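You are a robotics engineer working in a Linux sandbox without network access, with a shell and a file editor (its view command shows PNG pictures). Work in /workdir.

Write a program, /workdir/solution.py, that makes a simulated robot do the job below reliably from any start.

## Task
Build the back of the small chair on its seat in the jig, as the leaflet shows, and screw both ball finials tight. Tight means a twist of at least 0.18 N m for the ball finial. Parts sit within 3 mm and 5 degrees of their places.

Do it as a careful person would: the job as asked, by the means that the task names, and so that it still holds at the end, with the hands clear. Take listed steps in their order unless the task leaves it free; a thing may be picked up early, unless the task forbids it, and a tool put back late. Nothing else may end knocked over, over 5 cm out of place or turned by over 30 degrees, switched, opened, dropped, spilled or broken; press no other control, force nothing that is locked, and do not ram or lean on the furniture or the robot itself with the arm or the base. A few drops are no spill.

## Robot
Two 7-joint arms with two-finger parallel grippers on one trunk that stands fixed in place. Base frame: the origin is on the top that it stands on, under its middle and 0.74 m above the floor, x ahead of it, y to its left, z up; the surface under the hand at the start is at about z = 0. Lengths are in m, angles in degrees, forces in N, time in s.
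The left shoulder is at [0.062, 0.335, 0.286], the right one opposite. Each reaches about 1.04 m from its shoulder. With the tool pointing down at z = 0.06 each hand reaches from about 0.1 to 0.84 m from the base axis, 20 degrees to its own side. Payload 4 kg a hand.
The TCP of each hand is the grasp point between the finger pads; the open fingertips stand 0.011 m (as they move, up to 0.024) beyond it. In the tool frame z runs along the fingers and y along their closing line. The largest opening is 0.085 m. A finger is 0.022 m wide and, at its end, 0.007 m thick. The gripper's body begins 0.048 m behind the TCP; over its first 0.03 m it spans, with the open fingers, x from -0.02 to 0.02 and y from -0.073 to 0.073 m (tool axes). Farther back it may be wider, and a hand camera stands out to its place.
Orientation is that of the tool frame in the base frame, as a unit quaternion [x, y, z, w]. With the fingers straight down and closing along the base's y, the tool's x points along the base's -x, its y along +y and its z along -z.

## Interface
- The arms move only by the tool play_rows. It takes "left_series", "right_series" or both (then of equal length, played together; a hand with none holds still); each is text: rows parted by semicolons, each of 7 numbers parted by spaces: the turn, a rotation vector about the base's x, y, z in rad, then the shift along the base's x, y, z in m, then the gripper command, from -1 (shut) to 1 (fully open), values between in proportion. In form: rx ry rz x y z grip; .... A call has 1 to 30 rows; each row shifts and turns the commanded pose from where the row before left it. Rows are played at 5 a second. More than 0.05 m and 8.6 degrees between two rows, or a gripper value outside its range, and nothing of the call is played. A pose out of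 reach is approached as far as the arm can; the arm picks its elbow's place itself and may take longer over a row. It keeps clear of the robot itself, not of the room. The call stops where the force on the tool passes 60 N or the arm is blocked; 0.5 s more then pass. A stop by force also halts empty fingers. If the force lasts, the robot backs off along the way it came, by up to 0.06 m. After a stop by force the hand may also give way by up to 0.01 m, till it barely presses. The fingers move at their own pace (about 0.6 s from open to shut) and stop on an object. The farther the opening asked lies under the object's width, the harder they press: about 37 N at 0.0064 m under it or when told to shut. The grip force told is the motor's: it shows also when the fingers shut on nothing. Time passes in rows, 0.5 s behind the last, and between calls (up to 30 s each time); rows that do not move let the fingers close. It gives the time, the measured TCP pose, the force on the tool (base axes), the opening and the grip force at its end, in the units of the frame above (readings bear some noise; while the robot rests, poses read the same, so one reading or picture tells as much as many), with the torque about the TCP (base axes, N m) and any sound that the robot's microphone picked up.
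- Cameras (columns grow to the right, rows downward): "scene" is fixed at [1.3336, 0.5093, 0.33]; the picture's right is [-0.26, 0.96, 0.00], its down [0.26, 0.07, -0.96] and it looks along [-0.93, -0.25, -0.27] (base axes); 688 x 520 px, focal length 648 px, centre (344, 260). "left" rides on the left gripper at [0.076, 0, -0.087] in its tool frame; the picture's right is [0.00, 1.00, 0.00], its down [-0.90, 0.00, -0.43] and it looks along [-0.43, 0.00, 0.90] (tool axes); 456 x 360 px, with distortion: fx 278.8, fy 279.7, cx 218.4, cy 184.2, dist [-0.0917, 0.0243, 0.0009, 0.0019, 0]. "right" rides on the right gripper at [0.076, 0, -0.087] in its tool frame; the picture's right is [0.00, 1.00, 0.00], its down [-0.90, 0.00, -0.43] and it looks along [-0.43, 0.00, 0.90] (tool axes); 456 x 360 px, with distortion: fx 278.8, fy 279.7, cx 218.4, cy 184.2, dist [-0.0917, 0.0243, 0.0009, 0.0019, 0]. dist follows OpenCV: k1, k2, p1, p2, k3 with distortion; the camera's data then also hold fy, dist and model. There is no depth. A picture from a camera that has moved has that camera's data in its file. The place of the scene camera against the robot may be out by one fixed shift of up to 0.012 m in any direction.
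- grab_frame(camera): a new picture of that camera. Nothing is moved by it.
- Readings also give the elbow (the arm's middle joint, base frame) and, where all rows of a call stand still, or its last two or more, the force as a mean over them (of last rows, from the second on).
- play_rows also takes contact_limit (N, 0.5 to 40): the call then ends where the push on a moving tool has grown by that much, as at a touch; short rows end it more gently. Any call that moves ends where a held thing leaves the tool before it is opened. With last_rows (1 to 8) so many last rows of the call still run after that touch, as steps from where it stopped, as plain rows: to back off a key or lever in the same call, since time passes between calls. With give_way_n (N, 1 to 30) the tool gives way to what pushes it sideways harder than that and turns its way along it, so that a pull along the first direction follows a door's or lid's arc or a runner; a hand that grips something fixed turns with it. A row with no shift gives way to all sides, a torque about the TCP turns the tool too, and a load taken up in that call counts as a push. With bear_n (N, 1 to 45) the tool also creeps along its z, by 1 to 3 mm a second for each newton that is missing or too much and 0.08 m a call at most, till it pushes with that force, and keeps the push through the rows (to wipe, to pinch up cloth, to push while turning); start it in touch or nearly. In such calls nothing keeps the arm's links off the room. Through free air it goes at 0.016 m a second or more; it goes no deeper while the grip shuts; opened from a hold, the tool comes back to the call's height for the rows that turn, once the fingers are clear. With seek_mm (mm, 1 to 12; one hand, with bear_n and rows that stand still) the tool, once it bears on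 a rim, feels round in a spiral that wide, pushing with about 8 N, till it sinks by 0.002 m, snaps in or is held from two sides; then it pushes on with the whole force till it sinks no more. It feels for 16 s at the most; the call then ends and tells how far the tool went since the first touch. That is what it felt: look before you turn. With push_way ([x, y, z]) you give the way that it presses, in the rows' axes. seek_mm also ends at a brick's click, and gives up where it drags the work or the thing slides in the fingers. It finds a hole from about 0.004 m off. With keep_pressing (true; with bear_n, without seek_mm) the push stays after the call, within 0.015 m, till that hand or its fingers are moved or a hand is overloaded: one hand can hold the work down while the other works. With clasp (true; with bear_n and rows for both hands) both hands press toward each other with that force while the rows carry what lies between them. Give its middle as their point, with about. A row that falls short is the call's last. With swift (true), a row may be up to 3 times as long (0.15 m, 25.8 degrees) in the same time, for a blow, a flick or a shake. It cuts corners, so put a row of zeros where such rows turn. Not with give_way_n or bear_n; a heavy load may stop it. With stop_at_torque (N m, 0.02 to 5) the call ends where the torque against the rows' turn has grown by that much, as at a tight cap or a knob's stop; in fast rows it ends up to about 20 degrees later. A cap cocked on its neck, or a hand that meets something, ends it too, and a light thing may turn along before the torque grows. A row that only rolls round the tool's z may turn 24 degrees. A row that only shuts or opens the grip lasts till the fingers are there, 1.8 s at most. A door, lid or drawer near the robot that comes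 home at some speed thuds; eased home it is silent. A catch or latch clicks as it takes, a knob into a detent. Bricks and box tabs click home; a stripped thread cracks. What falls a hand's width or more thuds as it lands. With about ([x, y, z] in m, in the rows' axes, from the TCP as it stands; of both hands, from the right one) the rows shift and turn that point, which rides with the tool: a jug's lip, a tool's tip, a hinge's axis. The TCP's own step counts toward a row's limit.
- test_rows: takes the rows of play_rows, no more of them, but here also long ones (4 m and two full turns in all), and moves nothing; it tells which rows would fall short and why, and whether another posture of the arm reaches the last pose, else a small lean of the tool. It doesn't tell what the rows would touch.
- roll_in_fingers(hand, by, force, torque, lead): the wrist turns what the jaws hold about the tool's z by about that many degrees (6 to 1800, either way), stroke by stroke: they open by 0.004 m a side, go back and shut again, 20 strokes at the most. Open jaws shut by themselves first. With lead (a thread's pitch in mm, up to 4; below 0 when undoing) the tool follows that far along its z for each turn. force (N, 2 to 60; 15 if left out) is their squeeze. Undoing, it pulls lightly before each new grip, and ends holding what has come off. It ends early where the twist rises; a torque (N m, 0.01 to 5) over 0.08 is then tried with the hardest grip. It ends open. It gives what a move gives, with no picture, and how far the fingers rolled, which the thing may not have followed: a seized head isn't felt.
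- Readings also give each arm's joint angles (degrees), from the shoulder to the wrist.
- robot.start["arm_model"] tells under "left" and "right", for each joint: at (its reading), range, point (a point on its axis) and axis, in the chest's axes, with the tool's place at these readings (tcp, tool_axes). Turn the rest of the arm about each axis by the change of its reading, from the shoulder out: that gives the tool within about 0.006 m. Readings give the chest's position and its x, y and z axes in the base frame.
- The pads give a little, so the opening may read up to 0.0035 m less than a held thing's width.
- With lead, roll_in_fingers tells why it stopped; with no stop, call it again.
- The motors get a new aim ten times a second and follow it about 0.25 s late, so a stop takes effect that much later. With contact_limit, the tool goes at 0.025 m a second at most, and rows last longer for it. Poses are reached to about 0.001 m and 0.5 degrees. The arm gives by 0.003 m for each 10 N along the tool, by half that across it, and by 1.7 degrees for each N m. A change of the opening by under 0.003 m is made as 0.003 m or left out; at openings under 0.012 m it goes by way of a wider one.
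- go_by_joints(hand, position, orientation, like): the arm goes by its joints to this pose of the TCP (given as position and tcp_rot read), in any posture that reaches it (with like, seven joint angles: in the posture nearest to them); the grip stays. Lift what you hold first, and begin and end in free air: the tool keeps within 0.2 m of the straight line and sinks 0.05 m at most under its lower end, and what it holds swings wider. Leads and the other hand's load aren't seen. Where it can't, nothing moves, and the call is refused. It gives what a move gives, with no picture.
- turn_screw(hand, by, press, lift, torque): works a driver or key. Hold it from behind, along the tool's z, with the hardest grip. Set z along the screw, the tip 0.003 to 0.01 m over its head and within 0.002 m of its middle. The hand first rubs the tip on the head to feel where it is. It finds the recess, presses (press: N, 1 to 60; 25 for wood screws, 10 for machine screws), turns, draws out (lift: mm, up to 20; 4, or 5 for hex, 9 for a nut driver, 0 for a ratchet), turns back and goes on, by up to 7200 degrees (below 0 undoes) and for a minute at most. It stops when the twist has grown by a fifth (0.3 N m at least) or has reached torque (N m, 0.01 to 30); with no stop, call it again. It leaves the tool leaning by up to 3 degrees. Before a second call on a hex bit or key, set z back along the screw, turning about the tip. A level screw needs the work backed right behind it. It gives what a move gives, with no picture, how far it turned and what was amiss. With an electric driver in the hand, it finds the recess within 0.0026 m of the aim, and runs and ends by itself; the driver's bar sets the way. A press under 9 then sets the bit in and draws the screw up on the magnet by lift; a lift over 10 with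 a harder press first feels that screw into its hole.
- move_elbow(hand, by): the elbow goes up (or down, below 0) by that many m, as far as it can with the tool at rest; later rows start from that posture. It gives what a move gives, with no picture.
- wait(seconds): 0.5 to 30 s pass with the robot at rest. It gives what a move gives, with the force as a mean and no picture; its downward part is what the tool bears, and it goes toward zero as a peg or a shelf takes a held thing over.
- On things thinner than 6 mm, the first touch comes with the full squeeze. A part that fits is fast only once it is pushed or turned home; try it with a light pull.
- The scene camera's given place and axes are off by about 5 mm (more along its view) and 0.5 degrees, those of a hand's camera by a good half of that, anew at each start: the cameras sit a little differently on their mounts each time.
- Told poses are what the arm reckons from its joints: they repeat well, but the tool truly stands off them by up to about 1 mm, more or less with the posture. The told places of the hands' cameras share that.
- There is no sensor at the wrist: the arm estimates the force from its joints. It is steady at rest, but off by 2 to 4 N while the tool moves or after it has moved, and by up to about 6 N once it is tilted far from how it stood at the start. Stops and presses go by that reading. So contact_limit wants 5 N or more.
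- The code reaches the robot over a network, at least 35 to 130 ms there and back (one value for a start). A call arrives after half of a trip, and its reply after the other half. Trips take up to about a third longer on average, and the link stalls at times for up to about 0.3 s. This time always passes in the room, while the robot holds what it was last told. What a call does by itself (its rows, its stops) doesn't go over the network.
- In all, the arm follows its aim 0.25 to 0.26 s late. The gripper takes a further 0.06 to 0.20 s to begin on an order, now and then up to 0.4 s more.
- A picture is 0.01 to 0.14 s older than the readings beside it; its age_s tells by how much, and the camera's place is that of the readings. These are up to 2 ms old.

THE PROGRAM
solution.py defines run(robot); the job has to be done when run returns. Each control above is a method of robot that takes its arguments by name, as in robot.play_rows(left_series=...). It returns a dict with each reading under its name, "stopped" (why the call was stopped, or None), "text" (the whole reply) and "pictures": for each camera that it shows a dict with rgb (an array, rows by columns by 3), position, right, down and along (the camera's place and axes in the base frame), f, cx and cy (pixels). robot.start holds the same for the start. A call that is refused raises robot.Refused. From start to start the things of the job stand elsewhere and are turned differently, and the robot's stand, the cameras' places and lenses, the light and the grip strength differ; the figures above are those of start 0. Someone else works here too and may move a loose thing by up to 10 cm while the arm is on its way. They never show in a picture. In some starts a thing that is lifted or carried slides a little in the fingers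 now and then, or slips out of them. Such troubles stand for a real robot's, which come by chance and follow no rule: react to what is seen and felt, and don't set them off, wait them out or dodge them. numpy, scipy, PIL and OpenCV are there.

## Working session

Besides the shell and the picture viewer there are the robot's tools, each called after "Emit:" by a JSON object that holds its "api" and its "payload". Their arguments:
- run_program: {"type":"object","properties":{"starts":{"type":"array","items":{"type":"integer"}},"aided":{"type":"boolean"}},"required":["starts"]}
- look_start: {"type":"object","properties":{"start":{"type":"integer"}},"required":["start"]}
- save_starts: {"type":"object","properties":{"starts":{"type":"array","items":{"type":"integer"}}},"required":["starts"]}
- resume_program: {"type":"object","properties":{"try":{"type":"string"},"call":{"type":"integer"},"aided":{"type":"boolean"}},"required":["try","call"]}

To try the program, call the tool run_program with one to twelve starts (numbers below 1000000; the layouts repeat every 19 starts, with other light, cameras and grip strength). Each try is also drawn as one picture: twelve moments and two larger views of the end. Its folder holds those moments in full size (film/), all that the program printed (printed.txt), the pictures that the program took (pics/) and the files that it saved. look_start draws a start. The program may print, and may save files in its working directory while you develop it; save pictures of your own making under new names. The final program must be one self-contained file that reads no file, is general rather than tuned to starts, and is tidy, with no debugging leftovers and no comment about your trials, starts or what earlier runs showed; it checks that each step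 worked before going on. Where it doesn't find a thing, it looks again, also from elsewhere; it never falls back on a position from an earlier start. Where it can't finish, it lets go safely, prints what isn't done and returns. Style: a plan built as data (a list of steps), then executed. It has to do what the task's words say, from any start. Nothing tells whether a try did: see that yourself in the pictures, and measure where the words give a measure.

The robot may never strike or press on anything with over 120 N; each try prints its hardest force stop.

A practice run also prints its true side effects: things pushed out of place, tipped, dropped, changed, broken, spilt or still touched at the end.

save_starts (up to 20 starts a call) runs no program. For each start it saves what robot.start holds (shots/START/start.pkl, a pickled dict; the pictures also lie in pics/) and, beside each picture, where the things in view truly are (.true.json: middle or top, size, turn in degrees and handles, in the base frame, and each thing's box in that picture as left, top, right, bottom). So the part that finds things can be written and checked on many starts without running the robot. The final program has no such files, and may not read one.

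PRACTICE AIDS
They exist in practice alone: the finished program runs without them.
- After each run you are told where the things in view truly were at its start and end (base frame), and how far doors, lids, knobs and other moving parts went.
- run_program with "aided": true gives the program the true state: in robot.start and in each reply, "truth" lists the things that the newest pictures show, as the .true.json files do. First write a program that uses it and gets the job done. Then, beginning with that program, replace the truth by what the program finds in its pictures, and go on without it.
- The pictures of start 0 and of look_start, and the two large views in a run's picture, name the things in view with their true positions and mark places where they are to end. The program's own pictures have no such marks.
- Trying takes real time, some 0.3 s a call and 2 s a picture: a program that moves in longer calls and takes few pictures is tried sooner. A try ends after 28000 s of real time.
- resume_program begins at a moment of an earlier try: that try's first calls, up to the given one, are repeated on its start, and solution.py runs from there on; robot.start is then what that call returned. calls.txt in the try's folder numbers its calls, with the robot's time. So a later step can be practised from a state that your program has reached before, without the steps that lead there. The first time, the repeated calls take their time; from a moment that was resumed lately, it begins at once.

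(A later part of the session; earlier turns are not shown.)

```bash
cd /workdir; cat src/70_cell.py
```

```text
# ------------------------------------------------------------------------------- the work

# Where a part may be laid down for a new grasp, in mm in the jig's frame.
ON_SEAT = (0, -40, SEAT_TOP)
LAY_BYS = [(290, 0, 0), (290, 100, 0), (380, 0, 0), (0, 260, 0), ON_SEAT]

# Where a part is tried when it misses its hole: in mm across and along the closing line, the likeliest first.
# The second round tries the gaps of the first.
PECKS = [sorted(itertools.product(across, along), key=lambda at: math.hypot(at[0], 1.4 * at[1]))
         for across, along in (((0, 2.5, -2.5, 5, -5), (0, 2.5, -2.5)), ((1.25, -1.25, 3.75, -3.75),) * 2)]
ON_RIM = (0, 5.5)  # where it surely misses
SHALLOW = 0.03  # the holes are no deeper than this; the posts are taller
FINE = 1.5 * MM  # rows this short end a touch before a part slips in the fingers


class Part:
    """A part, at rest or in a hand. local is its pose in the tool frame while it is held."""

    def __init__(self, kind, pose, sure=False):
        self.kind, self.hand, self.local, self.built = kind, None, None, False
        self.misses = 0  # how often in a row it was looked for in vain
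        self.stuck = 0  # how often no way was found to move it
        self.leave(pose, sure)

    @property
    def pose(self):
        return self.hand.pose @ self.local if self.hand else self.rest

    def join(self, hand, local):
        self.hand, self.local, hand.load = hand, local, self

    def leave(self, pose, sure=False):
        """It rests here now; if that isn't sure, it is looked at before it is touched."""
        if self.kind.round and abs(pose[2, 2]) < 0.95:
            pose = frame(np.cross(Z, pose[:3, 2]), pose[:3, 2], pose[:3, 3])
        if self.hand:
            self.hand.load = None
        self.hand, self.rest, self.sure, self.lost_at = None, pose, sure, None

    def lose(self):
        spot = carry(self.pose, self.kind.solid.middle)
        self.leave(self.rest)
        self.lost_at = spot

    def off(self, goal):
        """How far it is from a goal: sideways, upward (at its worse end) and in angle."""
        goal = min(goal @ np.array(self.kind.alike), key=lambda pose: apart(pose, self.pose)[1])
        miss = carry(self.pose, self.kind.ends) - carry(goal, self.kind.ends)
        angle = math.degrees(math.acos(min(self.pose[2, 2], 1))) if self.kind.round else apart(goal, self.pose)[1]
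        return np.linalg.norm(miss.mean(0)[:2]), miss[np.argmax(np.abs(miss[:, 2])), 2], angle

    def sits(self, goal, thread=0.0):
        """Whether it is in its place, or has no more than its thread to go."""
        sideways, upward, angle = self.off(goal)
        return (sideways < (4.5 if thread else 3) * MM and angle < (12 if thread else 5)
                and -4.5 * MM < upward < 2.5 * MM + thread)


class Cell:
    """The robot and what it knows of its table."""

    def __init__(self, robot):
        self.robot, readings = robot, dict(robot.start)
        self.hands = self.left, self.right = [Hand(robot, readings, side) for side in ("left", "right")]
        self.body = [(TABLE, shift()), (MAST, shift()), *((COLUMN, shift(*hand.shoulder[:2])) for hand in self.hands)]
        self.fixtures, self.parts, self.shunned, self.unknown = [], [], [], [(UNKNOWN, shift())]
        self.table = self.jig = self.rack = self.lookout = self.taken = None
        self.wayside = shift(*self.right.shoulder[:2] + (0.34, -0.12), 0.4) @ turn(Z, -20) @ turn(X, 180)

    def things(self, *without):
        return [*self.body, *self.fixtures, *((part.kind.solid, part.pose) for part in self.parts
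                                              if part not in without and part.lost_at is None)]

    def room(self, hand):
        other = self.right if hand is self.left else self.left
        return Room([*self.things(hand.load), *self.unknown, (other.solid, other.pose)])

    def stand(self, hand, part, pose, *extra):
        return Stand(hand, part.kind, pose, [*self.things(part), (ROUND_MAST, shift()), *extra], self.shunned)

    def travel(self, hand, *goals):
        """Bring a hand to the first goal that it can reach. If need be, the right arm makes way."""
        def arrives(doglegs):
            room = self.room(hand)
            return any(hand.go(goal, room, doglegs) for goal in goals)

        if abs(hand.read("joint angles")[2]) > 45 and not hand.load:
            hand.unwind(self.room(hand))
        if arrives(False):
            return
        if hand is self.left and not self.right.load and apart(self.right.pose, self.wayside)[0] > 0.01:
            self.travel(self.right, self.wayside)
            if arrives(False):
                return
        if arrives(True):
            return
        hand.unwind(self.room(hand))
        if not (arrives(False) or arrives(True)):
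            raise Setback(f"the {hand.side} hand finds no free way")

    # ------------------------------------------------------------------------ looking

    def look(self, hand):
        picture = hand.call("grab_frame", camera=hand.side)["pictures"][hand.side]
        return View(picture, hand.mount, hand.pose, [(each.solid, each.pose) for each in self.hands])

    def look_round(self, hand, points, distance, count, sought=None):
        views, whim = [], 0.4 * bool(sought and sought.misses)
        for _ in range(count):
            self.travel(hand, *hand.viewpoints(points, distance, self.room(hand), self.things(sought), views, whim)[:8])
            views.append(self.look(hand))
        return views

    def scan(self):
        """Pictures of all that the left arm reaches: from an outer arc, then straight down from an inner."""
        self.travel(self.right, self.wayside)
        foot = self.left.shoulder * (1, 1, 0)
        eyes = [frame(heading(bearing - 90), 0.18 * heading(bearing) - Z, foot + 0.76 * heading(bearing) + 0.46 * Z)
                for bearing in (-12, 6, 24)]
        eyes += [frame(heading(bearing), -Z, foot + 0.48 * heading(bearing) + 0.54 * Z)
                 for bearing in range(38, -89, -21)]
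        views = []
        for eye in eyes:
            self.travel(self.left, eye @ inverse(CAMERA))
            views.append(self.look(self.left))
        return views

    def survey(self):
        """Find the jig, the rack, the leaflet and the parts, and learn how the cameras sit."""
        self.fixtures, self.parts, self.unknown = [], [], [(UNKNOWN, shift())]
        views = self.scan()
        self.table = find_table(views)
        jig = find_footprint(views, JIG, 0.02, lambda view: view.wood, self.table)
        jig = best_fit(views, JIG, jig @ np.array(half_turns(4)), (10, 10, 0, 0, 0, 3), []).pose
        views += self.look_round(self.left, carry(jig, JIG.corners) + 0.03 * Z, 0.42, 4)
        jig = calibrate(views, jig, (5, 5, 0, 0, 0, 1))
        if jig.quality < 0.55:
            raise Setback("the jig with the seat is not to be seen")
        self.jig = jig.pose
        self.fixtures.append((JIG, self.jig))
        self.find_rack(views)
        leaflet = find_footprint(views, LEAFLET, 0.0, lambda view: view.white, self.table, depth=0.04)
        self.fixtures.append((LEAFLET, fit(views, LEAFLET, leaflet, (10, 10, 0, 0, 0, 2), self.things()).pose))
        points = lattice(self.table.middle, max(self.table.high - self.table.middle), (0.008, 0.016), 4 * MM)
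        for kind in (RAIL, CREST, FINIAL, FINIAL):
            found = self.search(views, kind, find_lumps(views, kind, points, self.table, self.things()))
            self.parts.append(Part(kind, found[0].pose if found else self.jig))
            if not found:
                self.parts[-1].lose()
        self.unknown = []
        self.post_lookout()

    def find_rack(self, views):
        def stocked(rack):
            return sum(merit(fit(views, kind.solid, rack @ pose, (1, 1, 0, 0, 0, 0), reaches=(3,)))
                       for kind, pose in RACK_HOLES)

        rack = find_footprint(views, RACK, 0.024, lambda view: view.white, self.table)
        found = max((fit(views, RACK, rack @ quarter, (10, 10, 0, 0, 0, 3)) for quarter in half_turns(4)),
                    key=lambda each: stocked(each.pose))
        self.parts = [Part(kind, found.pose @ pose, sure=True) for kind, pose in RACK_HOLES]
        found = fit(views, RACK, found.pose, (2, 2, 0, 0, 0, 1), self.things())
        if found.quality < 0.55:
            raise Setback("the rack is not to be seen")
        self.rack = found.pose
        self.fixtures.append((RACK, self.rack))
        for part, (_, pose) in zip(self.parts, RACK_HOLES):
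            part.rest = self.rack @ pose

    def post_lookout(self):
        """Find the right hand a place from which it sees the chair's back, and learn how its camera sits."""
        room, back = Room(self.things()), carry(self.jig, (0, 0.095, 0.17))
        for aside in sorted(range(-60, 61, 10), key=abs):
            sight = unit(self.jig[:3, :3] @ heading(90 + aside) - 0.36 * Z)
            self.lookout = frame(np.cross(Z, sight), sight, back - 0.4 * sight) @ turn(X, -8) @ inverse(CAMERA)
            if self.right.ease(self.lookout) > 18 and self.right.passes(room, [self.lookout], 0.03):
                break
        else:
            raise Setback("the right hand has no place to watch from")
        self.stand_back()
        views = self.look_round(self.right, carry(self.jig, JIG.corners) + 0.03 * Z, 0.36, 2)
        self.travel(self.right, self.lookout)
        views.append(self.look(self.right))
        if calibrate(views, self.jig, [0] * 6).quality < 0.5:
            raise Setback("the right camera does not see the jig")

    def search(self, views, kind, clouds, guesses=()):
        """Fits of a part of this kind to clouds of points and to guessed poses, the best first."""
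        found = [best_fit(views, kind.solid, poses, [10] * 6, self.things())
                 for poses in [[guess] for guess in guesses] + [poses_in(kind, cloud) for cloud in clouds]]
        return sorted((each for each in found if each.quality > 0.53 and merit(each) > 12
                       and plausible(kind, each, self.things())), key=merit, reverse=True)

    def confirm(self, part, goal):
        """Look closely at where a part is thought to be. Tells whether it is there."""
        kind, solid = part.kind, part.kind.solid
        points = carry(part.pose, solid.skin[::len(solid.skin) // 40])
        views = self.look_round(self.left, points, 0.17 + 0.4 * kind.length, 3, part)
        found = best_fit(views, solid, likenesses(kind, part.pose), [6] * 3 + [10] * 3, self.things(part))
        enough = 0.45 if Part(kind, found.pose).sits(goal) else max(0.6 - 0.03 * part.misses, 0.48)
        if not (found.quality > enough and found.count > 0.6 * kind.length / solid.spacing
                and plausible(kind, found, self.things(part))):
            part.misses += 1
            part.lose()
            return False
        part.leave(found.pose, sure=True)
        part.misses = 0
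        flat = bedded(kind, part.pose, [(TABLE, shift()), (JIG, self.jig), (RACK, self.rack)])
        if abs(carry(flat - part.pose, solid.middle)[2]) < 4 * MM:
            lying = fit(views, solid, flat, (2, 2, 0, 0, 0, 3), self.things(part), shift(*carry(flat, solid.middle)))
            if lying.quality > found.quality - 0.15:
                part.leave(lying.pose, sure=True)
        return True

    def sightings(self, part, spot):
        """Views and the clouds in them that may be a lost part: round a spot, about the chair, all over the table."""
        kind, views = part.kind, []
        circle = np.array([heading(bearing) for bearing in range(0, 360, 30)])
        back = carry(self.jig, np.array(box(np.linspace(-120, 120, 4), (60, 130), (50, 120))) * MM)
        for targets, distance in ((spot * (1, 1, 0) + 0.03 * Z + 0.13 * circle, 0.4), (back, 0.33)):
            views += self.look_round(self.left, targets, distance, 4, part)
            points = lattice(targets.mean(0), 0.3, np.arange(0.004, 0.29 if kind.dark else 0.16, 0.004), 4 * MM)
            rods = [] if kind.dark else find_rods(views, kind, targets.mean(0), self.jig, self.things())
            yield views, find_lumps(views, kind, points, self.table, self.things()) + rods
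        views = self.scan()
        points = lattice(self.table.middle, max(self.table.high - self.table.middle),
                         np.arange(0.005, 0.06, 0.005), 5 * MM)
        yield views, find_lumps(views, kind, points, self.table, self.things())

    def locate(self, part, goal):
        """Find a part, where it was or elsewhere."""
        self.travel(self.right, self.wayside)
        if part.lost_at is None and self.confirm(part, goal):
            return
        spot, guesses = part.lost_at, [part.rest, goal]
        for views, clouds in self.sightings(part, spot):
            tried = []
            for found in self.search(views, part.kind, clouds, guesses):
                if len(tried) < 2 and all(Part(part.kind, found.pose).off(pose)[0] > 0.02 for pose in tried):
                    tried.append(found.pose)
                    part.leave(found.pose)
                    with suppress(Setback):
                        if self.confirm(part, goal):
                            return
                    part.lost_at = spot
        part.misses += 1
        raise Setback(f"the {part.kind.name} is nowhere to be seen")

    def watch(self, part):
        """See with both cameras whether a part has slid or swung in the fingers, by more than they may err."""
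        tool, kind = part.hand.pose, part.kind
        down = unit(tool[:3, :3] @ (-tool[2, :3] * (1, 0, 1)))
        guesses = [shift(*down * slide * MM) @ part.pose for slide in range(-5, 50, 5)]
        pose, quality, _ = best_fit([*map(self.look, self.hands)], kind.solid, guesses, (4, 0, 4, 0, 3, 0),
                                    self.things(part), tool @ place(0, 0, 12), (6, 4, 3, 2, 2))
        if kind is FINIAL:  # it hardly shows but in the hand's own camera, which can't tell its distance
            sight = unit(carry(pose, kind.solid.middle) - carry(tool, CAMERA[:3, 3]))
            pose = shift(*sight * (carry(part.pose - pose, kind.solid.middle) @ sight)) @ pose
        moves = carry(pose, kind.ends) - carry(part.pose, kind.ends)
        slide = down * (moves.mean(0) @ down)
        if quality > 0.5 and np.linalg.norm(moves - slide, axis=1).max() > 4 * MM:
            part.local = inverse(tool) @ pose
        elif quality > 0.5 and np.linalg.norm(slide) > 3 * MM:
            part.local = inverse(tool) @ shift(*slide) @ part.pose

    def inspect(self, part, goal, thread=0.0):
        """See where a part is that was left at its goal: at a glance, and closely if there is any doubt."""
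        self.travel(self.right, self.lookout)
        guesses = [raised(goal, height * MM) for height in (0, 5, 10)]
        found = best_fit([self.look(self.right), self.look(self.left)], part.kind.solid, guesses,
                         (0.5, 0.5, 4, 0.5, 0.5, 0.5), self.things(part), reaches=(4, 3, 2, 2))
< truncated lines 272-359 >
..."""Carry a part low to beside its goal, so that a slip is no long fall.

        What can roll goes behind the jig, away from the table's edge, if there is room.
        """
        def stop(along, back):
            beside = shift(*self.jig[:3, :3] @ (along, back, 0)) @ hold.pose @ inverse(part.local)
            poses = [raised(beside, foot - there[2]) for foot in np.arange(0.05, min(there[2] + 0.02, 0.14), 0.01)]
            return next((pose for pose in poses if hand.ease(pose) > 0 and hand.passes(
                room, raised([pose] * 6, np.arange(6) * 0.04), 14 * MM, SAG)), None)

        here, there = carry(inverse(self.jig), [part.pose[:3, 3], hold.pose[:3, 3]])
        room, corner = self.room(hand), math.copysign(0.21 + part.kind.size[0] / 4, here[0]) - there[0]
        lanes = [[stop(0, -0.12)]]
        if abs(here[0]) > 0.19 or here[1] > there[1]:
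            lanes = [[stop(corner, back), stop(0, back)] for back in [0.09] * part.kind.round + [-0.12]]
        for pose in min(lanes, key=lambda lane: lane[-1] is None):
            if pose is not None:
                hand.go(pose, room)

    def put(self, hand, part, hold, watched=False):
        """Set a held part down, or push it home, and let it go."""
        for pecks in PECKS:
            tool = hold.pose @ inverse(part.local)
            self.travel(hand, hand.lifted(tool, tool[2, 3] + hold.lead + HOVER))
            if watched:
                self.travel(self.right, self.lookout)
                self.watch(part)
            if self.insert(hand, part, hold, pecks):
                break
        else:
            raise Setback(f"the {part.kind.name} does not go in")
        part.leave(hold.pose)
        hand.jaws(hold.opening)
        self.withdraw(hand)

    def free_holes(self, part):
        """The poses that the rack has free for a part."""
        room = Room([thing for thing in self.things(part) if thing[0] is not RACK])
        return [self.rack @ pose for kind, pose in RACK_HOLES
                if kind is part.kind and room.clear(kind.solid, self.rack @ pose, 2 * MM)]

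    def lay_bys(self, part, lying, spot):
        """The poses in which a part, turned like this, lies clear at a spot on the table or the seat."""
        solid, room = part.kind.solid, Room(self.things(part))
        lying = lying @ shift(*-solid.middle)
        lying = raised(lying, -carry(lying, solid.corners)[:, 2].min())
        poses = [self.jig @ place(*spot) @ yaw @ lying for yaw in half_turns(12)]
        return [pose for pose in poses if room.clear(solid, raised(pose, 0.011), 0.01) and (
            np.abs(carry(inverse(self.jig) @ pose, solid.corners)[:, 1]).max() < 0.13 if spot is ON_SEAT
            else self.table.within(carry(pose, solid.corners), -0.04).all())]

    def detour(self, hand, part, end):
        """This hand's way to a stand from which the left can take a part on: a hole in the rack, or a lay-by."""
        start, lying = self.stand(hand, part, part.pose), laid_flat(part.kind, part.pose)
        holes = [self.stand(self.left, part, pose) for pose in self.free_holes(part)]
        way, least = NO_ROUTE, np.inf
        for poses in itertools.chain([self.free_holes(part)], (self.lay_bys(part, lying, spot) for spot in LAY_BYS)):
            for pose in poses:
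                first = route(start, self.stand(hand, part, pose), least)
                if first.take:
                    stop = self.stand(self.left, part, pose)
                    onward = min(route(stop, stand, least - first.cost).cost + extra for stand, extra in
                                 [(end, 0)] + [(hole, 10) for hole in holes if not stop.lead])
                    if first.cost + onward < least:
                        way, least = first, first.cost + onward
            if least < 14:
                break
        return way

    def shoves(self, part):
        """The ways and lengths by which a part may be pushed, those that leave it most in the open first."""
        kind, solid, things = part.kind, part.kind.solid, self.things(part)
        room, options = Room(things), []
        skins = np.vstack([skin for *_, skin in room.things])
        skins = skins[np.linalg.norm((skins - part.pose[:3, 3])[:, :2], axis=1) < 0.3 + kind.length]
        foot, before = carry(part.pose, solid.middle) * (1, 1, 0), openness(kind, part.pose, skins)
        foot += lowest(solid, part.pose) * Z
        bearings = [*azimuth(part.pose[:3, :3] @ kind.axis) + np.array([0, 180]),
                    *azimuth(self.jig[:3, 0]) + np.arange(0, 360, 30)]
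        for way in map(heading, bearings):
            for run in np.arange(0.0075, 0.22, 0.0075):
                moved, spot = shift(*way * run) @ part.pose, foot[None] + way * run
                if not (room.clear(solid, raised(moved, 3 * MM), 0) and self.table.within(spot + 0.05 * Z, -0.06)):
                    break
                if round(run / 0.0075) % 2 == 0 and (gain := openness(kind, moved, skins) - before) >= 0:
                    borne = inside(things, spot, 3 * MM)[0]
                    options.append((8 * gain + 0.3 * borne - 0.7 * run + 0.05 * RANDOM.random(), way, run))
        return [option[1:] for option in sorted(options, key=lambda option: -option[0])]

    def strokes(self, part):
        """Strokes of the shut left fingers that move a part: pushes from behind it, then drags from its top.

        Each is given by whether it is a drag, the poses at its ends, and how far it shifts the part.
        """
        hand, solid, fist = self.left, part.kind.solid, gripper(0)
        room, alone = Room(self.things(part)), Room([(solid, part.pose)])
        foot = carry(part.pose, solid.middle) * (1, 1, 0) + (lowest(solid, part.pose) + 3 * MM) * Z
        for drag, (way, run), lean, aside, yaw in itertools.product(
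                (False, True), self.shoves(part), (0, 30, 55), (0, 5 * MM, -5 * MM), half_turns(4)):
            tool = frame(way, -Z, (0, 0, 0)) @ turn(Y, -lean if drag else lean) @ yaw
            tool[:3, 3] = foot + aside * (4 * way if drag else np.cross(Z, way)) - lowest(fist, tool)
            if hand.ease(tool) < 0 or alone.clear(fist, tool, 0):
                continue
            track = (shift(*(Z if drag else -way) * back) @ tool for back in itertools.count(0, 0.004))
            touch = next(pose for pose in track if alone.clear(fist, pose, 3 * MM))
            end = shift(*way * run) @ touch
            for start in [touch, *itertools.islice(track, 0 if drag else 20)]:
                if all(each.clear(fist, raised(start, height), MM)
                       for height in np.arange(0, 0.25, 0.02) for each in (room, alone)):
                    path = between(start, end, 0.01)
                    if hand.ease(np.array([raised(start, HOVER), *path])).min() > 0 and all(
                            room.clear(fist, pose, MM) for pose in path):
                        yield drag, start, end, way * run
                    break

    def nudge(self, part):
        """Move a part that no grasp fits toward the open."""
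        hand, stroke = self.left, next(self.strokes(part), None)
        part.sure = False
        if not stroke:
            part.stuck += 1
            if part.stuck > 1:  # what was taken for it may be something else
                part.lose()
            raise Setback(f"there is no way to grasp the {part.kind.name}")
        drag, start, end, moved = stroke
        hand.jaws(0)
        self.travel(hand, raised(start, HOVER))
        hand.settle(raised(start, HOVER), fingertip(0) * MM * Z)
        if hand.feel(raised(hand.aim, -HOVER - 0.012 * drag), 8) == drag:
            end = shift(*(end - start)[:3, 3]) @ hand.aim
            if drag:
                hand.play(between(hand.aim, end, 0.005), bear_n=10, push_way=[0, 0, -1])
            else:
                hand.feel(end, 15)
                hand.feel(shift(*(start - hand.aim)[:3, 3] * (1, 1, 0)) @ hand.aim, 12)
            part.leave(shift(*moved) @ part.pose)
        self.withdraw(hand)

    def roll_over(self, part):
        """Turn a fallen rail by a quarter toward upright: the right hand takes it over and sets it down."""
        kind, (giver, taker) = part.kind, self.hands
        lying = turn(X, 90) if part.pose[2, 2] < -0.7 else shift()
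        takes = self.stand(giver, part, part.pose).varied()
        gives = [hold for pose in self.lay_bys(part, lying, ON_SEAT) for hold in self.stand(taker, part, pose).varied()]
        room, spots = Room(self.things(part)), [carry(self.jig, (0, -0.1, z)) for z in (0.17, 0.25)]
        for take, give in sorted(itertools.product(takes, gives), key=lambda pair: pair[0].cost + pair[1].cost):
            first, second = take.grasp, give.grasp
            if abs(first.pose[:3, 2] @ second.pose[:3, 2]) > 0.3 or not all(
                    Room([(gripper(first.width + 30), first.pose @ shift(z=-away))]).clear(
                        gripper(OPEN), second.pose @ shift(z=-back), 8 * MM)
                    for away, back in ((0, 0), (0, 0.03), (0, 0.06), (0.03, 0), (0.06, 0))):
                continue
            for pose in meetings(giver, taker, first, second, spots):
                if room.clear(kind.solid, pose, 0.04) and all(
                        room.clear(gripper(OPEN), pose @ grasp.pose, 0.02) for grasp in (first, second)):
                    self.hand_over(part, take, pose, give)
                    return True
        return False

    def hand_over(self, part, take, meeting, give):
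        giver, taker = self.hands
        self.pick(giver, part, take)
        self.travel(giver, meeting @ take.grasp.pose)
        self.travel(taker, meeting @ give.grasp.pose @ shift(z=-0.07))
        self.watch(part)
        taker.move(part.pose @ give.grasp.pose @ shift(z=-0.045))
        if taker.feel(part.pose @ give.grasp.pose, 8):
            raise Setback(f"the right hand met the {part.kind.name} too early")
        local = self.shut_on(taker, part, give._replace(pose=part.pose, opening=OPEN))
        giver.load = None
        part.join(taker, local)
        self.taken = give
        giver.jaws(min(take.grasp.width + 30, OPEN))
        giver.move(giver.aim @ shift(z=-0.07), 0.015)
        giver.jaws(OPEN)
        self.stand_back()
        self.put(taker, part, give)

    def stand_back(self):
        self.travel(self.left, self.left.home(45))

    @contextmanager
    def trying(self, hold):
        """If what follows fails, other than by a slip, this pose of the tool is shunned from then on."""
        try:
            yield
        except Setback as setback:
            if not isinstance(setback, Slip):
                self.shunned.append(hold.pose @ hold.grasp.pose)
            raise

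    def shift_part(self, hand, part, way, watched=False):
        with self.trying(way.take):
            self.pick(hand, part, way.take)
        with self.trying(way.give):
            if watched:
                self.carry_low(hand, part, way.give)
            self.put(hand, part, way.give, watched)

    def bring(self, part, goal):
        """Take a part to its goal, or, where no grasp serves at both ends, a step nearer."""
        start = self.stand(self.left, part, part.pose, (self.right.solid, self.right.pose))
        end = self.stand(self.left, part, goal, (self.right.solid, self.lookout))
        way = route(start, end)
        if way.take:
            self.shift_part(self.left, part, way, watched=True)
            return True
        self.travel(self.right, self.wayside)
        if part.kind.axis[0] and part.pose[2, 2] < 0.7 and self.roll_over(part):
            return False
        for hand in self.hands:
            way = self.detour(hand, part, end)
            if way.take:
                if hand is self.right:
                    self.stand_back()
                self.shift_part(hand, part, way)
                return False
        self.nudge(part)
        return False

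    def set_in(self, part, goal, thread=0.0):
        """Get a part to sit at its goal, or by its thread's length over it."""
        for moves in itertools.count():
            if not part.sure:
                self.locate(part, goal)
            if part.sits(goal, thread):
                return
            if moves == 6:
                raise Setback(f"the {part.kind.name} does not come to sit in its place")
            if self.bring(part, raised(goal, thread)):
                self.inspect(part, goal, thread)

    # -------------------------------------------------------------------------- steps

    def next_part(self, kind, goal):
        """The loose part of this kind that is to be found again, or else the nearest. A stuck one may wait."""
        return min((part for part in self.parts if part.kind is kind and not part.built),
                   key=lambda part: (part.stuck, part.lost_at is None, apart(part.pose, goal)[0]))

    def build(self, kind, spot):
        goal = self.jig @ place(*spot)
        part = self.next_part(kind, goal)
        self.set_in(part, goal)
        part.leave(goal, sure=True)
        part.built = True

    def screw_on(self, kind, spot, thread):
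        goal, hand = self.jig @ place(*spot), self.left
        part = self.next_part(kind, goal)
        self.set_in(part, goal, thread * MM)
        hold = next(self.stand(hand, part, raised(goal, np.clip(part.off(goal)[1], 0, thread * MM))).ranked(), None)
        if not hold:
            raise Setback(f"the {kind.name} is out of reach")
        with self.trying(hold):
            self.reach_for(hand, part, hold)
            tight = hand.screw()
            hand.jaws(hold.opening)
            self.withdraw(hand)
            self.inspect(part, goal)
            if not (tight and part.sits(goal)):
                raise Setback(f"the {kind.name} is not tight")
        part.leave(goal, sure=True)
        part.built = True

    def check(self):
        """Look the whole back over once more."""
        self.travel(self.right, self.wayside)
        ends = np.vstack([carry(part.pose, part.kind.ends) for part in self.parts])
        views = self.look_round(self.left, ends, 0.38, 3)
        for part in self.parts:
            found = fit(views, part.kind.solid, part.pose, (1, 1, 3, 1, 1, 1), self.things(part))
            if found.quality < 0.42 or not Part(part.kind, found.pose).sits(part.pose):
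                raise Setback(f"a {part.kind.name} is not seen in its place")

    def let_go(self):
        """Empty the hands safely: what they hold goes back to where it came from, or down till it touches."""
        for hand in self.hands:
            part = hand.load
            try:
                if part:
                    self.put(hand, part, self.taken)
            except (Setback, self.robot.Refused):
                if hand.load:
                    part.lose()
                    hand.feel(raised(hand.aim, -0.3), 8)
                    hand.jaws(round(hand.width) + 10)
            if hand.opening < OPEN:
                self.withdraw(hand)
```

```bash
cd /workdir; sed -n 268,362p src/70_cell.py; cat src/80_plan.py
```

```text
        self.travel(self.right, self.lookout)
        guesses = [raised(goal, height * MM) for height in (0, 5, 10)]
        found = best_fit([self.look(self.right), self.look(self.left)], part.kind.solid, guesses,
                         (0.5, 0.5, 4, 0.5, 0.5, 0.5), self.things(part), reaches=(4, 3, 2, 2))
        if found.quality > 0.48:
            part.leave(found.pose, sure=True)
        if not (part.sure and part.sits(goal, thread)):
            self.locate(part, goal)

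    # ----------------------------------------------------------------------- handling

    def withdraw(self, hand):
        """Go straight up till the fingers are free to open, and open them."""
        room = self.room(hand)
        for height in np.arange(0.04, 0.3, 0.02):
            high = hand.lifted(hand.aim, hand.aim[2, 3] + height)
            if room.clear(gripper(OPEN), high, 15 * MM):
                break
        hand.move(high, 0.015)
        hand.jaws(OPEN)

    def shut_on(self, hand, part, hold):
        """Close the fingers on a part. They centre and align it, but for what lies in the pads' plane."""
        miss = inverse(hand.pose) @ hold.pose @ hold.grasp.pose
        hand.jaws(max(hold.grasp.width - 10, 0))  # no farther: the fingertips come forward as they close
        if not -6.5 < hand.width - hold.grasp.width < 4:
            hand.jaws(hold.opening)
            if not part.hand:
                part.lose()
            raise Setback(f"the fingers did not close on the {part.kind.name} as they should")
        hand.opening = 0
        return shift(miss[0, 3], 0, miss[2, 3]) @ turn(Y * miss[0, 2]) @ inverse(hold.grasp.pose)

    def reach_for(self, hand, part, hold):
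        """Bring the open fingers round a part, after a last look that it is still there."""
        hand.jaws(hold.opening)
        self.travel(hand, raised(hold.pose @ hold.grasp.pose, HOVER))
        part.sure = False
        found = fit([self.look(hand)], part.kind.solid, hold.pose, (1, 1, 0.3, 0.3, 0.3, 0.3), self.things(part))
        if found.count > 15 and (found.quality < 0.4 or apart(found.pose, hold.pose)[0] > 3.5 * MM):
            raise Setback(f"the {part.kind.name} is no longer where it was")
        tool = hold.pose @ hold.grasp.pose
        hand.settle(raised(tool, HOVER), 12 * MM * Z)
        hand.feel(raised(hand.aim, tool[2, 3] - hand.pose[2, 3]), 8)
        if hand.pose[2, 3] - tool[2, 3] > 3 * MM:
            raise Setback(f"the fingers met something over the {part.kind.name}")

    def pick(self, hand, part, hold):
        self.reach_for(hand, part, hold)
        part.join(hand, self.shut_on(hand, part, hold))
        self.taken = hold
        if hold.lead and 0.94 < part.pose[2, 2] < 0.999:  # cocked in a hole, it would lift what it stands in
            foot = shift(*part.pose[:3, 3] + 6 * MM * Z)
            hand.feel(foot @ turn(np.cross(part.pose[:3, 2], Z)) @ inverse(foot) @ hand.aim, 10)
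        hand.move(raised(hand.aim, hold.lead + 0.02), 0.008)

    def lower(self, hand, part, hold, aside):
        """Bring a held part down, so far aside of its goal, till it bears. Tells how high it then stands."""
        def height():
            return part.pose[2, 3] - hold.pose[2, 3]

        tool = hold.pose @ inverse(part.local)
        tool[:3, 3] += (aside[0] * np.cross(tool[:3, 1], Z) + aside[1] * tool[:3, 1]) * MM
        over = hand.lifted(tool, tool[2, 3] + hold.lead + min(height() + 4 * MM, HOVER))
        hand.move(raised(hand.aim, over[2, 3] - hand.aim[2, 3]), 0.008)
        hand.move(over)
        hand.settle(over, part.local[:3, 3])
        hand.feel(raised(hand.aim, -height() - 0.012), *((9, 0.003) if hold.lead > SHALLOW else (6, FINE)))
        if aside is not ON_RIM and 0 < hold.lead < SHALLOW and height() > 1.5 * MM:
            if part.kind is POST:  # held so near its foot, it doesn't swing when it drags
                hand.seek()
            elif height() < hold.lead - 1.2 * MM:
                hand.feel(raised(hand.aim, -height() - 2 * MM), 10, FINE)
        if aside is not ON_RIM and hold.lead and height() < -8 * MM:
            raise Setback(f"the {part.kind.name} finds nothing to bear on")
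        return height()

    def insert(self, hand, part, hold, pecks):
        """Peck round till a part goes in. Each touch on the rim of a shallow hole tells anew how it is held."""
        if not 0 < hold.lead < SHALLOW:
            return any(self.lower(hand, part, hold, aside) < 5 * MM or not hold.lead for aside in pecks)
        for aside in [ON_RIM, *(pecks[:1] if part.kind is POST else pecks), pecks[0]]:
            height = self.lower(hand, part, hold, aside)
            if height < -0.5 * hold.lead:  # it went down beside what it is to stand on
                continue
            if aside is not ON_RIM and height < 0.3 * hold.lead:
                return True
            part.local = inverse(hand.pose) @ raised(part.pose, hold.lead - height)
        return False

    def carry_low(self, hand, part, hold):
        """Carry a part low to beside its goal, so that a slip is no long fall.

        What can roll goes behind the jig, away from the table's edge, if there is room.
        """
# ------------------------------------------------------------------------------- the plan

Step = namedtuple("Step", "title action arguments")

# A part's spot is that of its foot in the jig's frame; for a finial, its thread's length follows. All in mm.
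PLAN = [
    Step("find the jig and the parts", Cell.survey, ()),
    Step("first post", Cell.build, (POST, (125, 95, 19))),
    Step("second post", Cell.build, (POST, (-125, 95, 19))),
    Step("lower rail", Cell.build, (RAIL, (0, 95, 71))),
    Step("first spindle", Cell.build, (SPINDLE, (88, 95, 79))),
    Step("second spindle", Cell.build, (SPINDLE, (52, 95, 79))),
    Step("third spindle", Cell.build, (SPINDLE, (-52, 95, 79))),
    Step("fourth spindle", Cell.build, (SPINDLE, (-88, 95, 79))),
    Step("splat", Cell.build, (SPLAT, (0, 95, 79))),
    Step("crest rail", Cell.build, (CREST, (0, 95, 212))),
    Step("first finial", Cell.screw_on, (FINIAL, (125, 95, 242), 6)),
    Step("second finial", Cell.screw_on, (FINIAL, (-125, 95, 242), 6)),
    Step("look the back over", Cell.check, ()),
]
ATTEMPTS = 12


def carry_out(cell, step):
    for _ in range(ATTEMPTS):
        try:
            cell.let_go()
            step.action(cell, *step.arguments)
            print(f"done: {step.title}")
            return True
        except (Setback, cell.robot.Refused) as setback:
            print(f"{step.title}: {setback}")
    return False


def run(robot):
    cell = Cell(robot)
    left_over = list(itertools.dropwhile(lambda step: carry_out(cell, step), PLAN))
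    if left_over:
        print("not done:", ", ".join(step.title for step in left_over))
    try:
        cell.let_go()
        cell.travel(cell.right, cell.wayside)
    except (Setback, robot.Refused) as setback:
        print(f"clearing the hands: {setback}")
```

```bash
cd /workdir; cat src/40_hand.py
```

```text
# ---------------------------------------------------------------------------------- hands

OPEN = 85
SAG = 0.03  # how far a part may slide down in the fingers without touching anything on its way
PITCH = 1.0  # of the studs' thread, in mm
FIRM, PROOF = 0.3, 0.2  # the twist that a finial is given, and the one that it is then tried with, in N m


class Hand:
    """An arm with its gripper and its camera. Openings are in mm."""

    def __init__(self, robot, readings, side):
        self.robot, self.readings, self.side = robot, readings, side
        model = robot.start["arm_model"][side]
        _, shoulder, _, elbow, _, wrist, _ = np.array(model["point"])
        self.shoulder = shoulder + robot.start["chest position"]
        self.upper, self.fore, self.length = np.linalg.norm(
            np.diff([shoulder, elbow, wrist, model["tcp"]], axis=0), axis=1)
        self.stretch = self.upper + self.fore - 0.008
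        self.senses = np.sign([model["axis"][0][2], np.dot(model["axis"][6], model["tool_axes"][2])])
        self.aim, self.opening = self.pose, OPEN
        self.mount = Mount()
        self.load = None

    def read(self, name):
        return np.array(self.readings[f"{self.side}_{name}"], float)

    @property
    def pose(self):
        return shift(*self.read("position")) @ turn(Rotation.from_quat(self.read("tcp_rot")).as_rotvec())

    @property
    def width(self):
        return float(self.read("width")) / MM

    @property
    def solid(self):
        return gripper(round(self.width))

    def wrist(self, poses):
        return poses[..., :3, 3] - self.length * poses[..., :3, 2] - self.shoulder

    def elbow(self, poses):
        """Where the elbow is when it is up, from the shoulder."""
        wrist = self.wrist(poses)
        span = np.linalg.norm(wrist, axis=-1, keepdims=True)
        ahead = np.minimum((self.upper ** 2 - self.fore ** 2 + span ** 2) / (2 * span), self.upper)
        upward = np.cross(unit(wrist), unit(np.cross(Z, wrist)))
        return ahead * unit(wrist) + np.sqrt(self.upper ** 2 - ahead ** 2) * upward

    @property
    def swivel(self):
        """How far the elbow has swung aside from being up."""
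        elbows = self.elbow(self.pose), self.read("elbow") - self.shoulder
        up, now = unit(np.cross(self.wrist(self.pose), elbows))
        return math.degrees(math.acos(np.clip(up @ now, -1, 1)))

    def wrist_angles(self, poses):
        """With the elbow up: how far the forearm is rolled, the wrist bent and the tool twisted."""
        wrist = self.wrist(poses)
        side, elbow = unit(np.cross(Z, wrist)), self.elbow(poses)
        forearm = unit(wrist - elbow)
        hinge = unit(np.cross(forearm, poses[..., :3, 2]))
        return np.degrees([np.arccos(np.clip((hinge * side).sum(-1), -1, 1)),
                           np.arccos(np.clip((forearm * poses[..., :3, 2]).sum(-1), -1, 1)),
                           np.arctan2(-(hinge * poses[..., :3, 0]).sum(-1), -(hinge * poses[..., :3, 1]).sum(-1))])

    def ease(self, poses, twist_limit=168):
        """How far inside its limits the arm is at these poses, in degrees or mm; below 0 out of reach."""
        wrist = self.wrist(poses)
        span, out = np.linalg.norm(wrist, axis=-1), np.linalg.norm(wrist[..., :2], axis=-1)
        roll, bend, twist = self.wrist_angles(poses)
        bearing = np.degrees(np.arctan2(wrist[..., 1], wrist[..., 0]))
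        return np.min([(self.stretch - span) / MM, (span - 0.26) / MM, (out - 0.14) / MM, 132 - np.abs(bearing),
                       130 - roll, 110 - bend, bend - 12, twist_limit - np.abs(twist)], axis=0)

    def lifted(self, pose, level):
        """The pose raised toward this height, as far as the arm reaches."""
        heights = np.linspace(0, max(level - pose[2, 3], 0), 40)
        return raised(pose, heights[self.ease(raised([pose] * 40, heights), 180) >= 0].max(initial=0))

    def aloft(self, pose, level):
        """The pose raised to this height, with the tool more upright if the arm doesn't get there otherwise."""
        for share in (0, 0.2, 0.4):
            righted = turn(np.cross(pose[:3, 2], -Z) * share) @ pose
            righted[:3, 3] = pose[:3, 3]
            righted = self.lifted(righted, level)
            if righted[2, 3] > level - 0.01:
                return righted
        return self.lifted(pose, level)

    def unwound(self, path):
        """Whether the last joint stays in its range on this way."""
        twists = np.degrees(np.unwrap(np.radians(self.wrist_angles(np.array([self.aim, *path]))[2])))
        twists += 360 * round((self.senses[1] * self.read("joint angles")[6] - twists[0]) / 360)
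        return np.abs(twists).max() < max(174, abs(twists[0]) + 5) and abs(twists[-1]) < 180

    def series(self, poses):
        rows = [(*turn_between(start, end), *(end - start)[:3, 3], 2 * self.opening / OPEN - 1)
                for start, end in zip([self.aim, *poses], poses)]
        return {f"{self.side}_series": "; ".join(" ".join(f"{v:.6f}" for v in row) for row in rows)}

    def reaches(self, path):
        sparse = path[::-math.ceil(len(path) / 30)][::-1]
        return f"{self.side} hand would fall short" not in self.robot.test_rows(**self.series(sparse))

    def call(self, control, **arguments):
        reply = getattr(self.robot, control)(**arguments)
        self.readings.update(reply)
        return reply

    def agree(self):
        """Bring the reckoned aim as near to the measured pose as the arm follows it."""
        pose = self.pose
        aim = turn(np.clip(turn_between(pose, self.aim), -0.007, 0.007)) @ pose
        aim[:3, 3] = np.clip(self.aim[:3, 3], pose[:3, 3] - 0.8 * MM, pose[:3, 3] + 0.8 * MM)
        self.aim = aim

    def play(self, poses, **options):
        """Go through these poses, one a row. Tells why the robot stopped, if it did."""
        stopped = None
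        for first in range(0, len(poses), 30):
            stopped = self.call("play_rows", **self.series(poses[first:first + 30]), **options)["stopped"]
            self.aim = poses[first:first + 30][-1]
            if stopped:
                break
        self.agree()
        if self.load and self.width < 3:
            name = self.load.kind.name
            self.load.lose()
            self.jaws(12)
            raise Slip(f"the {name} slipped out of the fingers")
        return stopped

    def follow(self, path):
        """Go along a path. Long turns are made in stages, so that the elbow can't swing down far unnoticed."""
        turning = sum(apart(*row)[1] for row in zip(path, path[1:]))
        for stage in np.array_split(path, 1 + int(turning / 50)):
            stopped = self.play(stage)
            if self.swivel > 28:
                self.call("move_elbow", hand=self.side, by=0.3)
            if stopped:
                break
        if not stopped and 2.5 * MM < apart(self.pose, path[-1])[0] < 15 * MM:
            stopped = self.play(between(self.aim, path[-1]))
        distance, angle = apart(self.pose, path[-1])
        if stopped or distance > 5 * MM or angle > 3:
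            raise Setback(f"the {self.side} hand did not arrive: {stopped or 'out of reach'}")

    def move(self, goal, step=0.04):
        self.follow(between(self.aim, goal, step))

    def feel(self, goal, force, step=0.005):
        """Go gently toward the goal. Tells whether something was met on the way."""
        return bool(self.play(between(self.aim, goal, step), contact_limit=force))

    def seek(self):
        """Feel round on a rim till the load sinks into its hole, and push it home."""
        self.call("play_rows", **self.series([self.aim] * 2), bear_n=10, seek_mm=5, push_way=[0, 0, -1])
        self.aim = self.pose

    def settle(self, goal, point):
        """Work off what is left of the miss at a point of the tool; the arm takes whole mm."""
        for attempt in range(4):
            spin = turn_between(self.pose, goal)
            spin *= (np.abs(spin) > 0.006) * (attempt == 0)
            miss = carry(goal, point) - carry(self.pose, point)
            step = np.round(miss / (1.15 * MM)) * MM * (not spin.any())
            if not (spin.any() or step.any()):
                break
            aim = turn(spin) @ self.aim
            aim[:3, 3] = self.aim[:3, 3] + step
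            self.play(between(self.aim, aim))

    def jaws(self, opening):
        if opening != self.opening:
            self.opening = opening
            self.call("play_rows", **self.series([self.aim]))

    def screw(self):
        """Roll what stands between the fingers tight. Tells whether it then bears the proof twist."""
        for _ in range(5):
            reply = self.call("roll_in_fingers", hand=self.side, by=1800, force=15, lead=PITCH, torque=FIRM)
            self.aim = self.pose
            if reply["stopped"]:
                break
        self.jaws(0)
        return bool(self.play(between(self.aim, self.aim @ turn(Z, 24), angle=1.5), stop_at_torque=PROOF))

    def passes(self, room, poses, margin, sag=0.0):
        """Whether the hand, and its load even if that has slid down by sag, stay clear of the room."""
        return all(room.clear(self.solid, pose, margin) and (not self.load or not sag or all(
            room.clear(self.load.kind.solid, raised(pose @ self.load.local, -drop), margin)
            for drop in (0, sag))) for pose in poses)

    def sweep(self, start, end, windings, curved):
        """Poses on the way from one to the other, straight or in an arc round the shoulder."""
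        def swing(degrees):
            return shift(*self.shoulder) @ turn(Z, degrees) @ shift(*-self.shoulder)

        arc = curved * (azimuth(end[:3, 3] - self.shoulder) - azimuth(start[:3, 3] - self.shoulder))
        poses = between(start, swing(-arc) @ end, 0.02, 4.0, windings, 1 + int(abs(arc) / 2))
        return [swing(arc * (i + 1) / len(poses)) @ pose for i, pose in enumerate(poses)]

    def sunk(self, track, room, start, end):
        """A track let down as far as is safe between these heights of its ends, so that a slip is no long fall."""
        def low(pose):
            lower = (raised(pose, -drop) for drop in np.arange(0.015, pose[2, 3] - min(start, end), 0.015))
            return [pose, *itertools.takewhile(lambda each: self.ease(each, 180) > 0
                                               and self.passes(room, [each], 12 * MM, SAG), lower)][-1][2, 3]

        needs = ndimage.maximum_filter1d([start, *map(low, track), end], 3)[1:-1]
        heights = np.minimum(np.maximum.accumulate(needs), np.maximum.accumulate(needs[::-1])[::-1])
        return [raised(pose, min(height - pose[2, 3], 0)) for pose, height in zip(track, heights)]

    def ways(self, goal, room, leave, come):
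        """Free ways to the goal, the lowest first: up, across and down, with these shifts at the corners."""
        start, step = self.aim, 0.024 if self.load else 0.048
        for level in np.arange(min(start[2, 3], goal[2, 3]), 0.6, 0.03):
            up, down = self.lifted(start, level), self.lifted(goal, level)
            first = between(up, self.aloft(leave @ up, level), 0.02)
            last = between(down, self.aloft(come @ down, level), 0.02)[::-1]
            if not (self.passes(room, [last[0], first[-1]], 12 * MM, SAG)
                    and self.passes(room, [*last, *first], 5 * MM, SAG)):
                continue
            for curved, windings in itertools.product((not self.load, bool(self.load)), (0, 1, -1)):
                across = self.sweep(first[-1], last[0], windings, curved)
                if not self.unwound(across) or not (curved or self.ease(np.array(across), 180).min() > 0):
                    continue
                across = [self.lifted(pose, level) for pose in across]
                if self.passes(room, across, 12 * MM, SAG):
                    track = [up, first[-1], *across[1:-1:2], last[0], down]
                    if self.load:
                        track = self.sunk([up, *first, *across, *last, down], room, start[2, 3], goal[2, 3])
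                    stops = [start, *track, goal]
                    yield [pose for leg in zip(stops, stops[1:]) if max(apart(*leg)) > 1e-4
                           for pose in between(*leg, step, 8.4)]
                    break

    def go(self, goal, room, doglegs=False):
        """Take the first free way that the arm can follow. Tells whether there was one."""
        distance, angle = apart(self.pose, goal)
        if distance < 2 * MM and angle < 1:
            return True
        ways = itertools.islice(self.ways(goal, room, shift(), shift()), 3)
        if doglegs:
            legs = [shift(*0.12 * heading(bearing)) for bearing in range(0, 360, 30)]
            ways = (way for ends in [(shift(), leg) for leg in legs] + [(leg, shift()) for leg in legs]
                    for way in itertools.islice(self.ways(goal, room, *ends), 1))
        way = next(filter(self.reaches, ways), None)
        if way:
            self.follow(way)
        return bool(way)

    def home(self, bearing):
        return shift(*self.shoulder[:2], 0.44) @ turn(Z, bearing) @ shift(0.38) @ turn(X, 180)

    def unwind(self, room):
        """Go up high, and there by the joints to the posture with the elbow up."""
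        bearing = np.clip(azimuth(self.wrist(self.aim)), -55, 55)
        home = self.home(bearing)
        if not self.go(home, room):
            self.play(between(self.aim, self.lifted(self.aim, 0.44)))
        with suppress(self.robot.Refused):
            self.call("go_by_joints", hand=self.side, position=home[:3, 3].tolist(),
                      orientation=Rotation.from_matrix(home[:3, :3]).as_quat().tolist(),
                      like=[float(self.senses[0] * bearing), 10, 0, 70, 0, 100, 0])
            self.aim = home
            self.agree()

    def viewpoints(self, points, distance, room, things, earlier, whim):
        """Poses from which the camera sees these points, and not as the earlier views did; the best first.

        whim lets chance have a say, so that a repeated look comes from elsewhere.
        """
        middle, options = points.mean(0), []
        sight = unit((-0.26, 0, 0.97))
        for bearing, tilt, farther in itertools.product(range(0, 360, 30), (35, 20, 0, -20, -45), (0, 0.07, 0.15)):
            pose = turn(Z, bearing) @ turn(Y, 180 - tilt)
            pose[:3, 3] = middle - pose[:3, :3] @ (CAMERA[:3, 3] + (distance + farther) * sight)
            if self.ease(pose) < 8 or abs(azimuth(self.wrist(pose))) > 82 or not self.passes(room, [pose], 25 * MM):
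                continue
            eye = pose @ CAMERA
            seen = carry(inverse(eye), points)
            across, down = (seen[:, :2] / seen[:, 2:]).T
            shown = (abs(across) < 0.72) & (down > -0.6) & ((down < 0.14) | (abs(across) < 0.25))
            shown &= ~covered(eye[:3, 3], points, things)
            fresh = min([np.linalg.norm(unit(middle - eye[:3, 3]) - unit(middle - view.pose[:3, 3]))
                         for view in earlier] + [0.9])
            effort = apart(self.aim, pose)[1] / 900 + abs(tilt) / 400 + 4 * farther
            options.append((2 * shown.mean() + fresh - effort + whim * RANDOM.random(), pose))
        return [pose for _, pose in sorted(options, key=lambda option: -option[0])]
```

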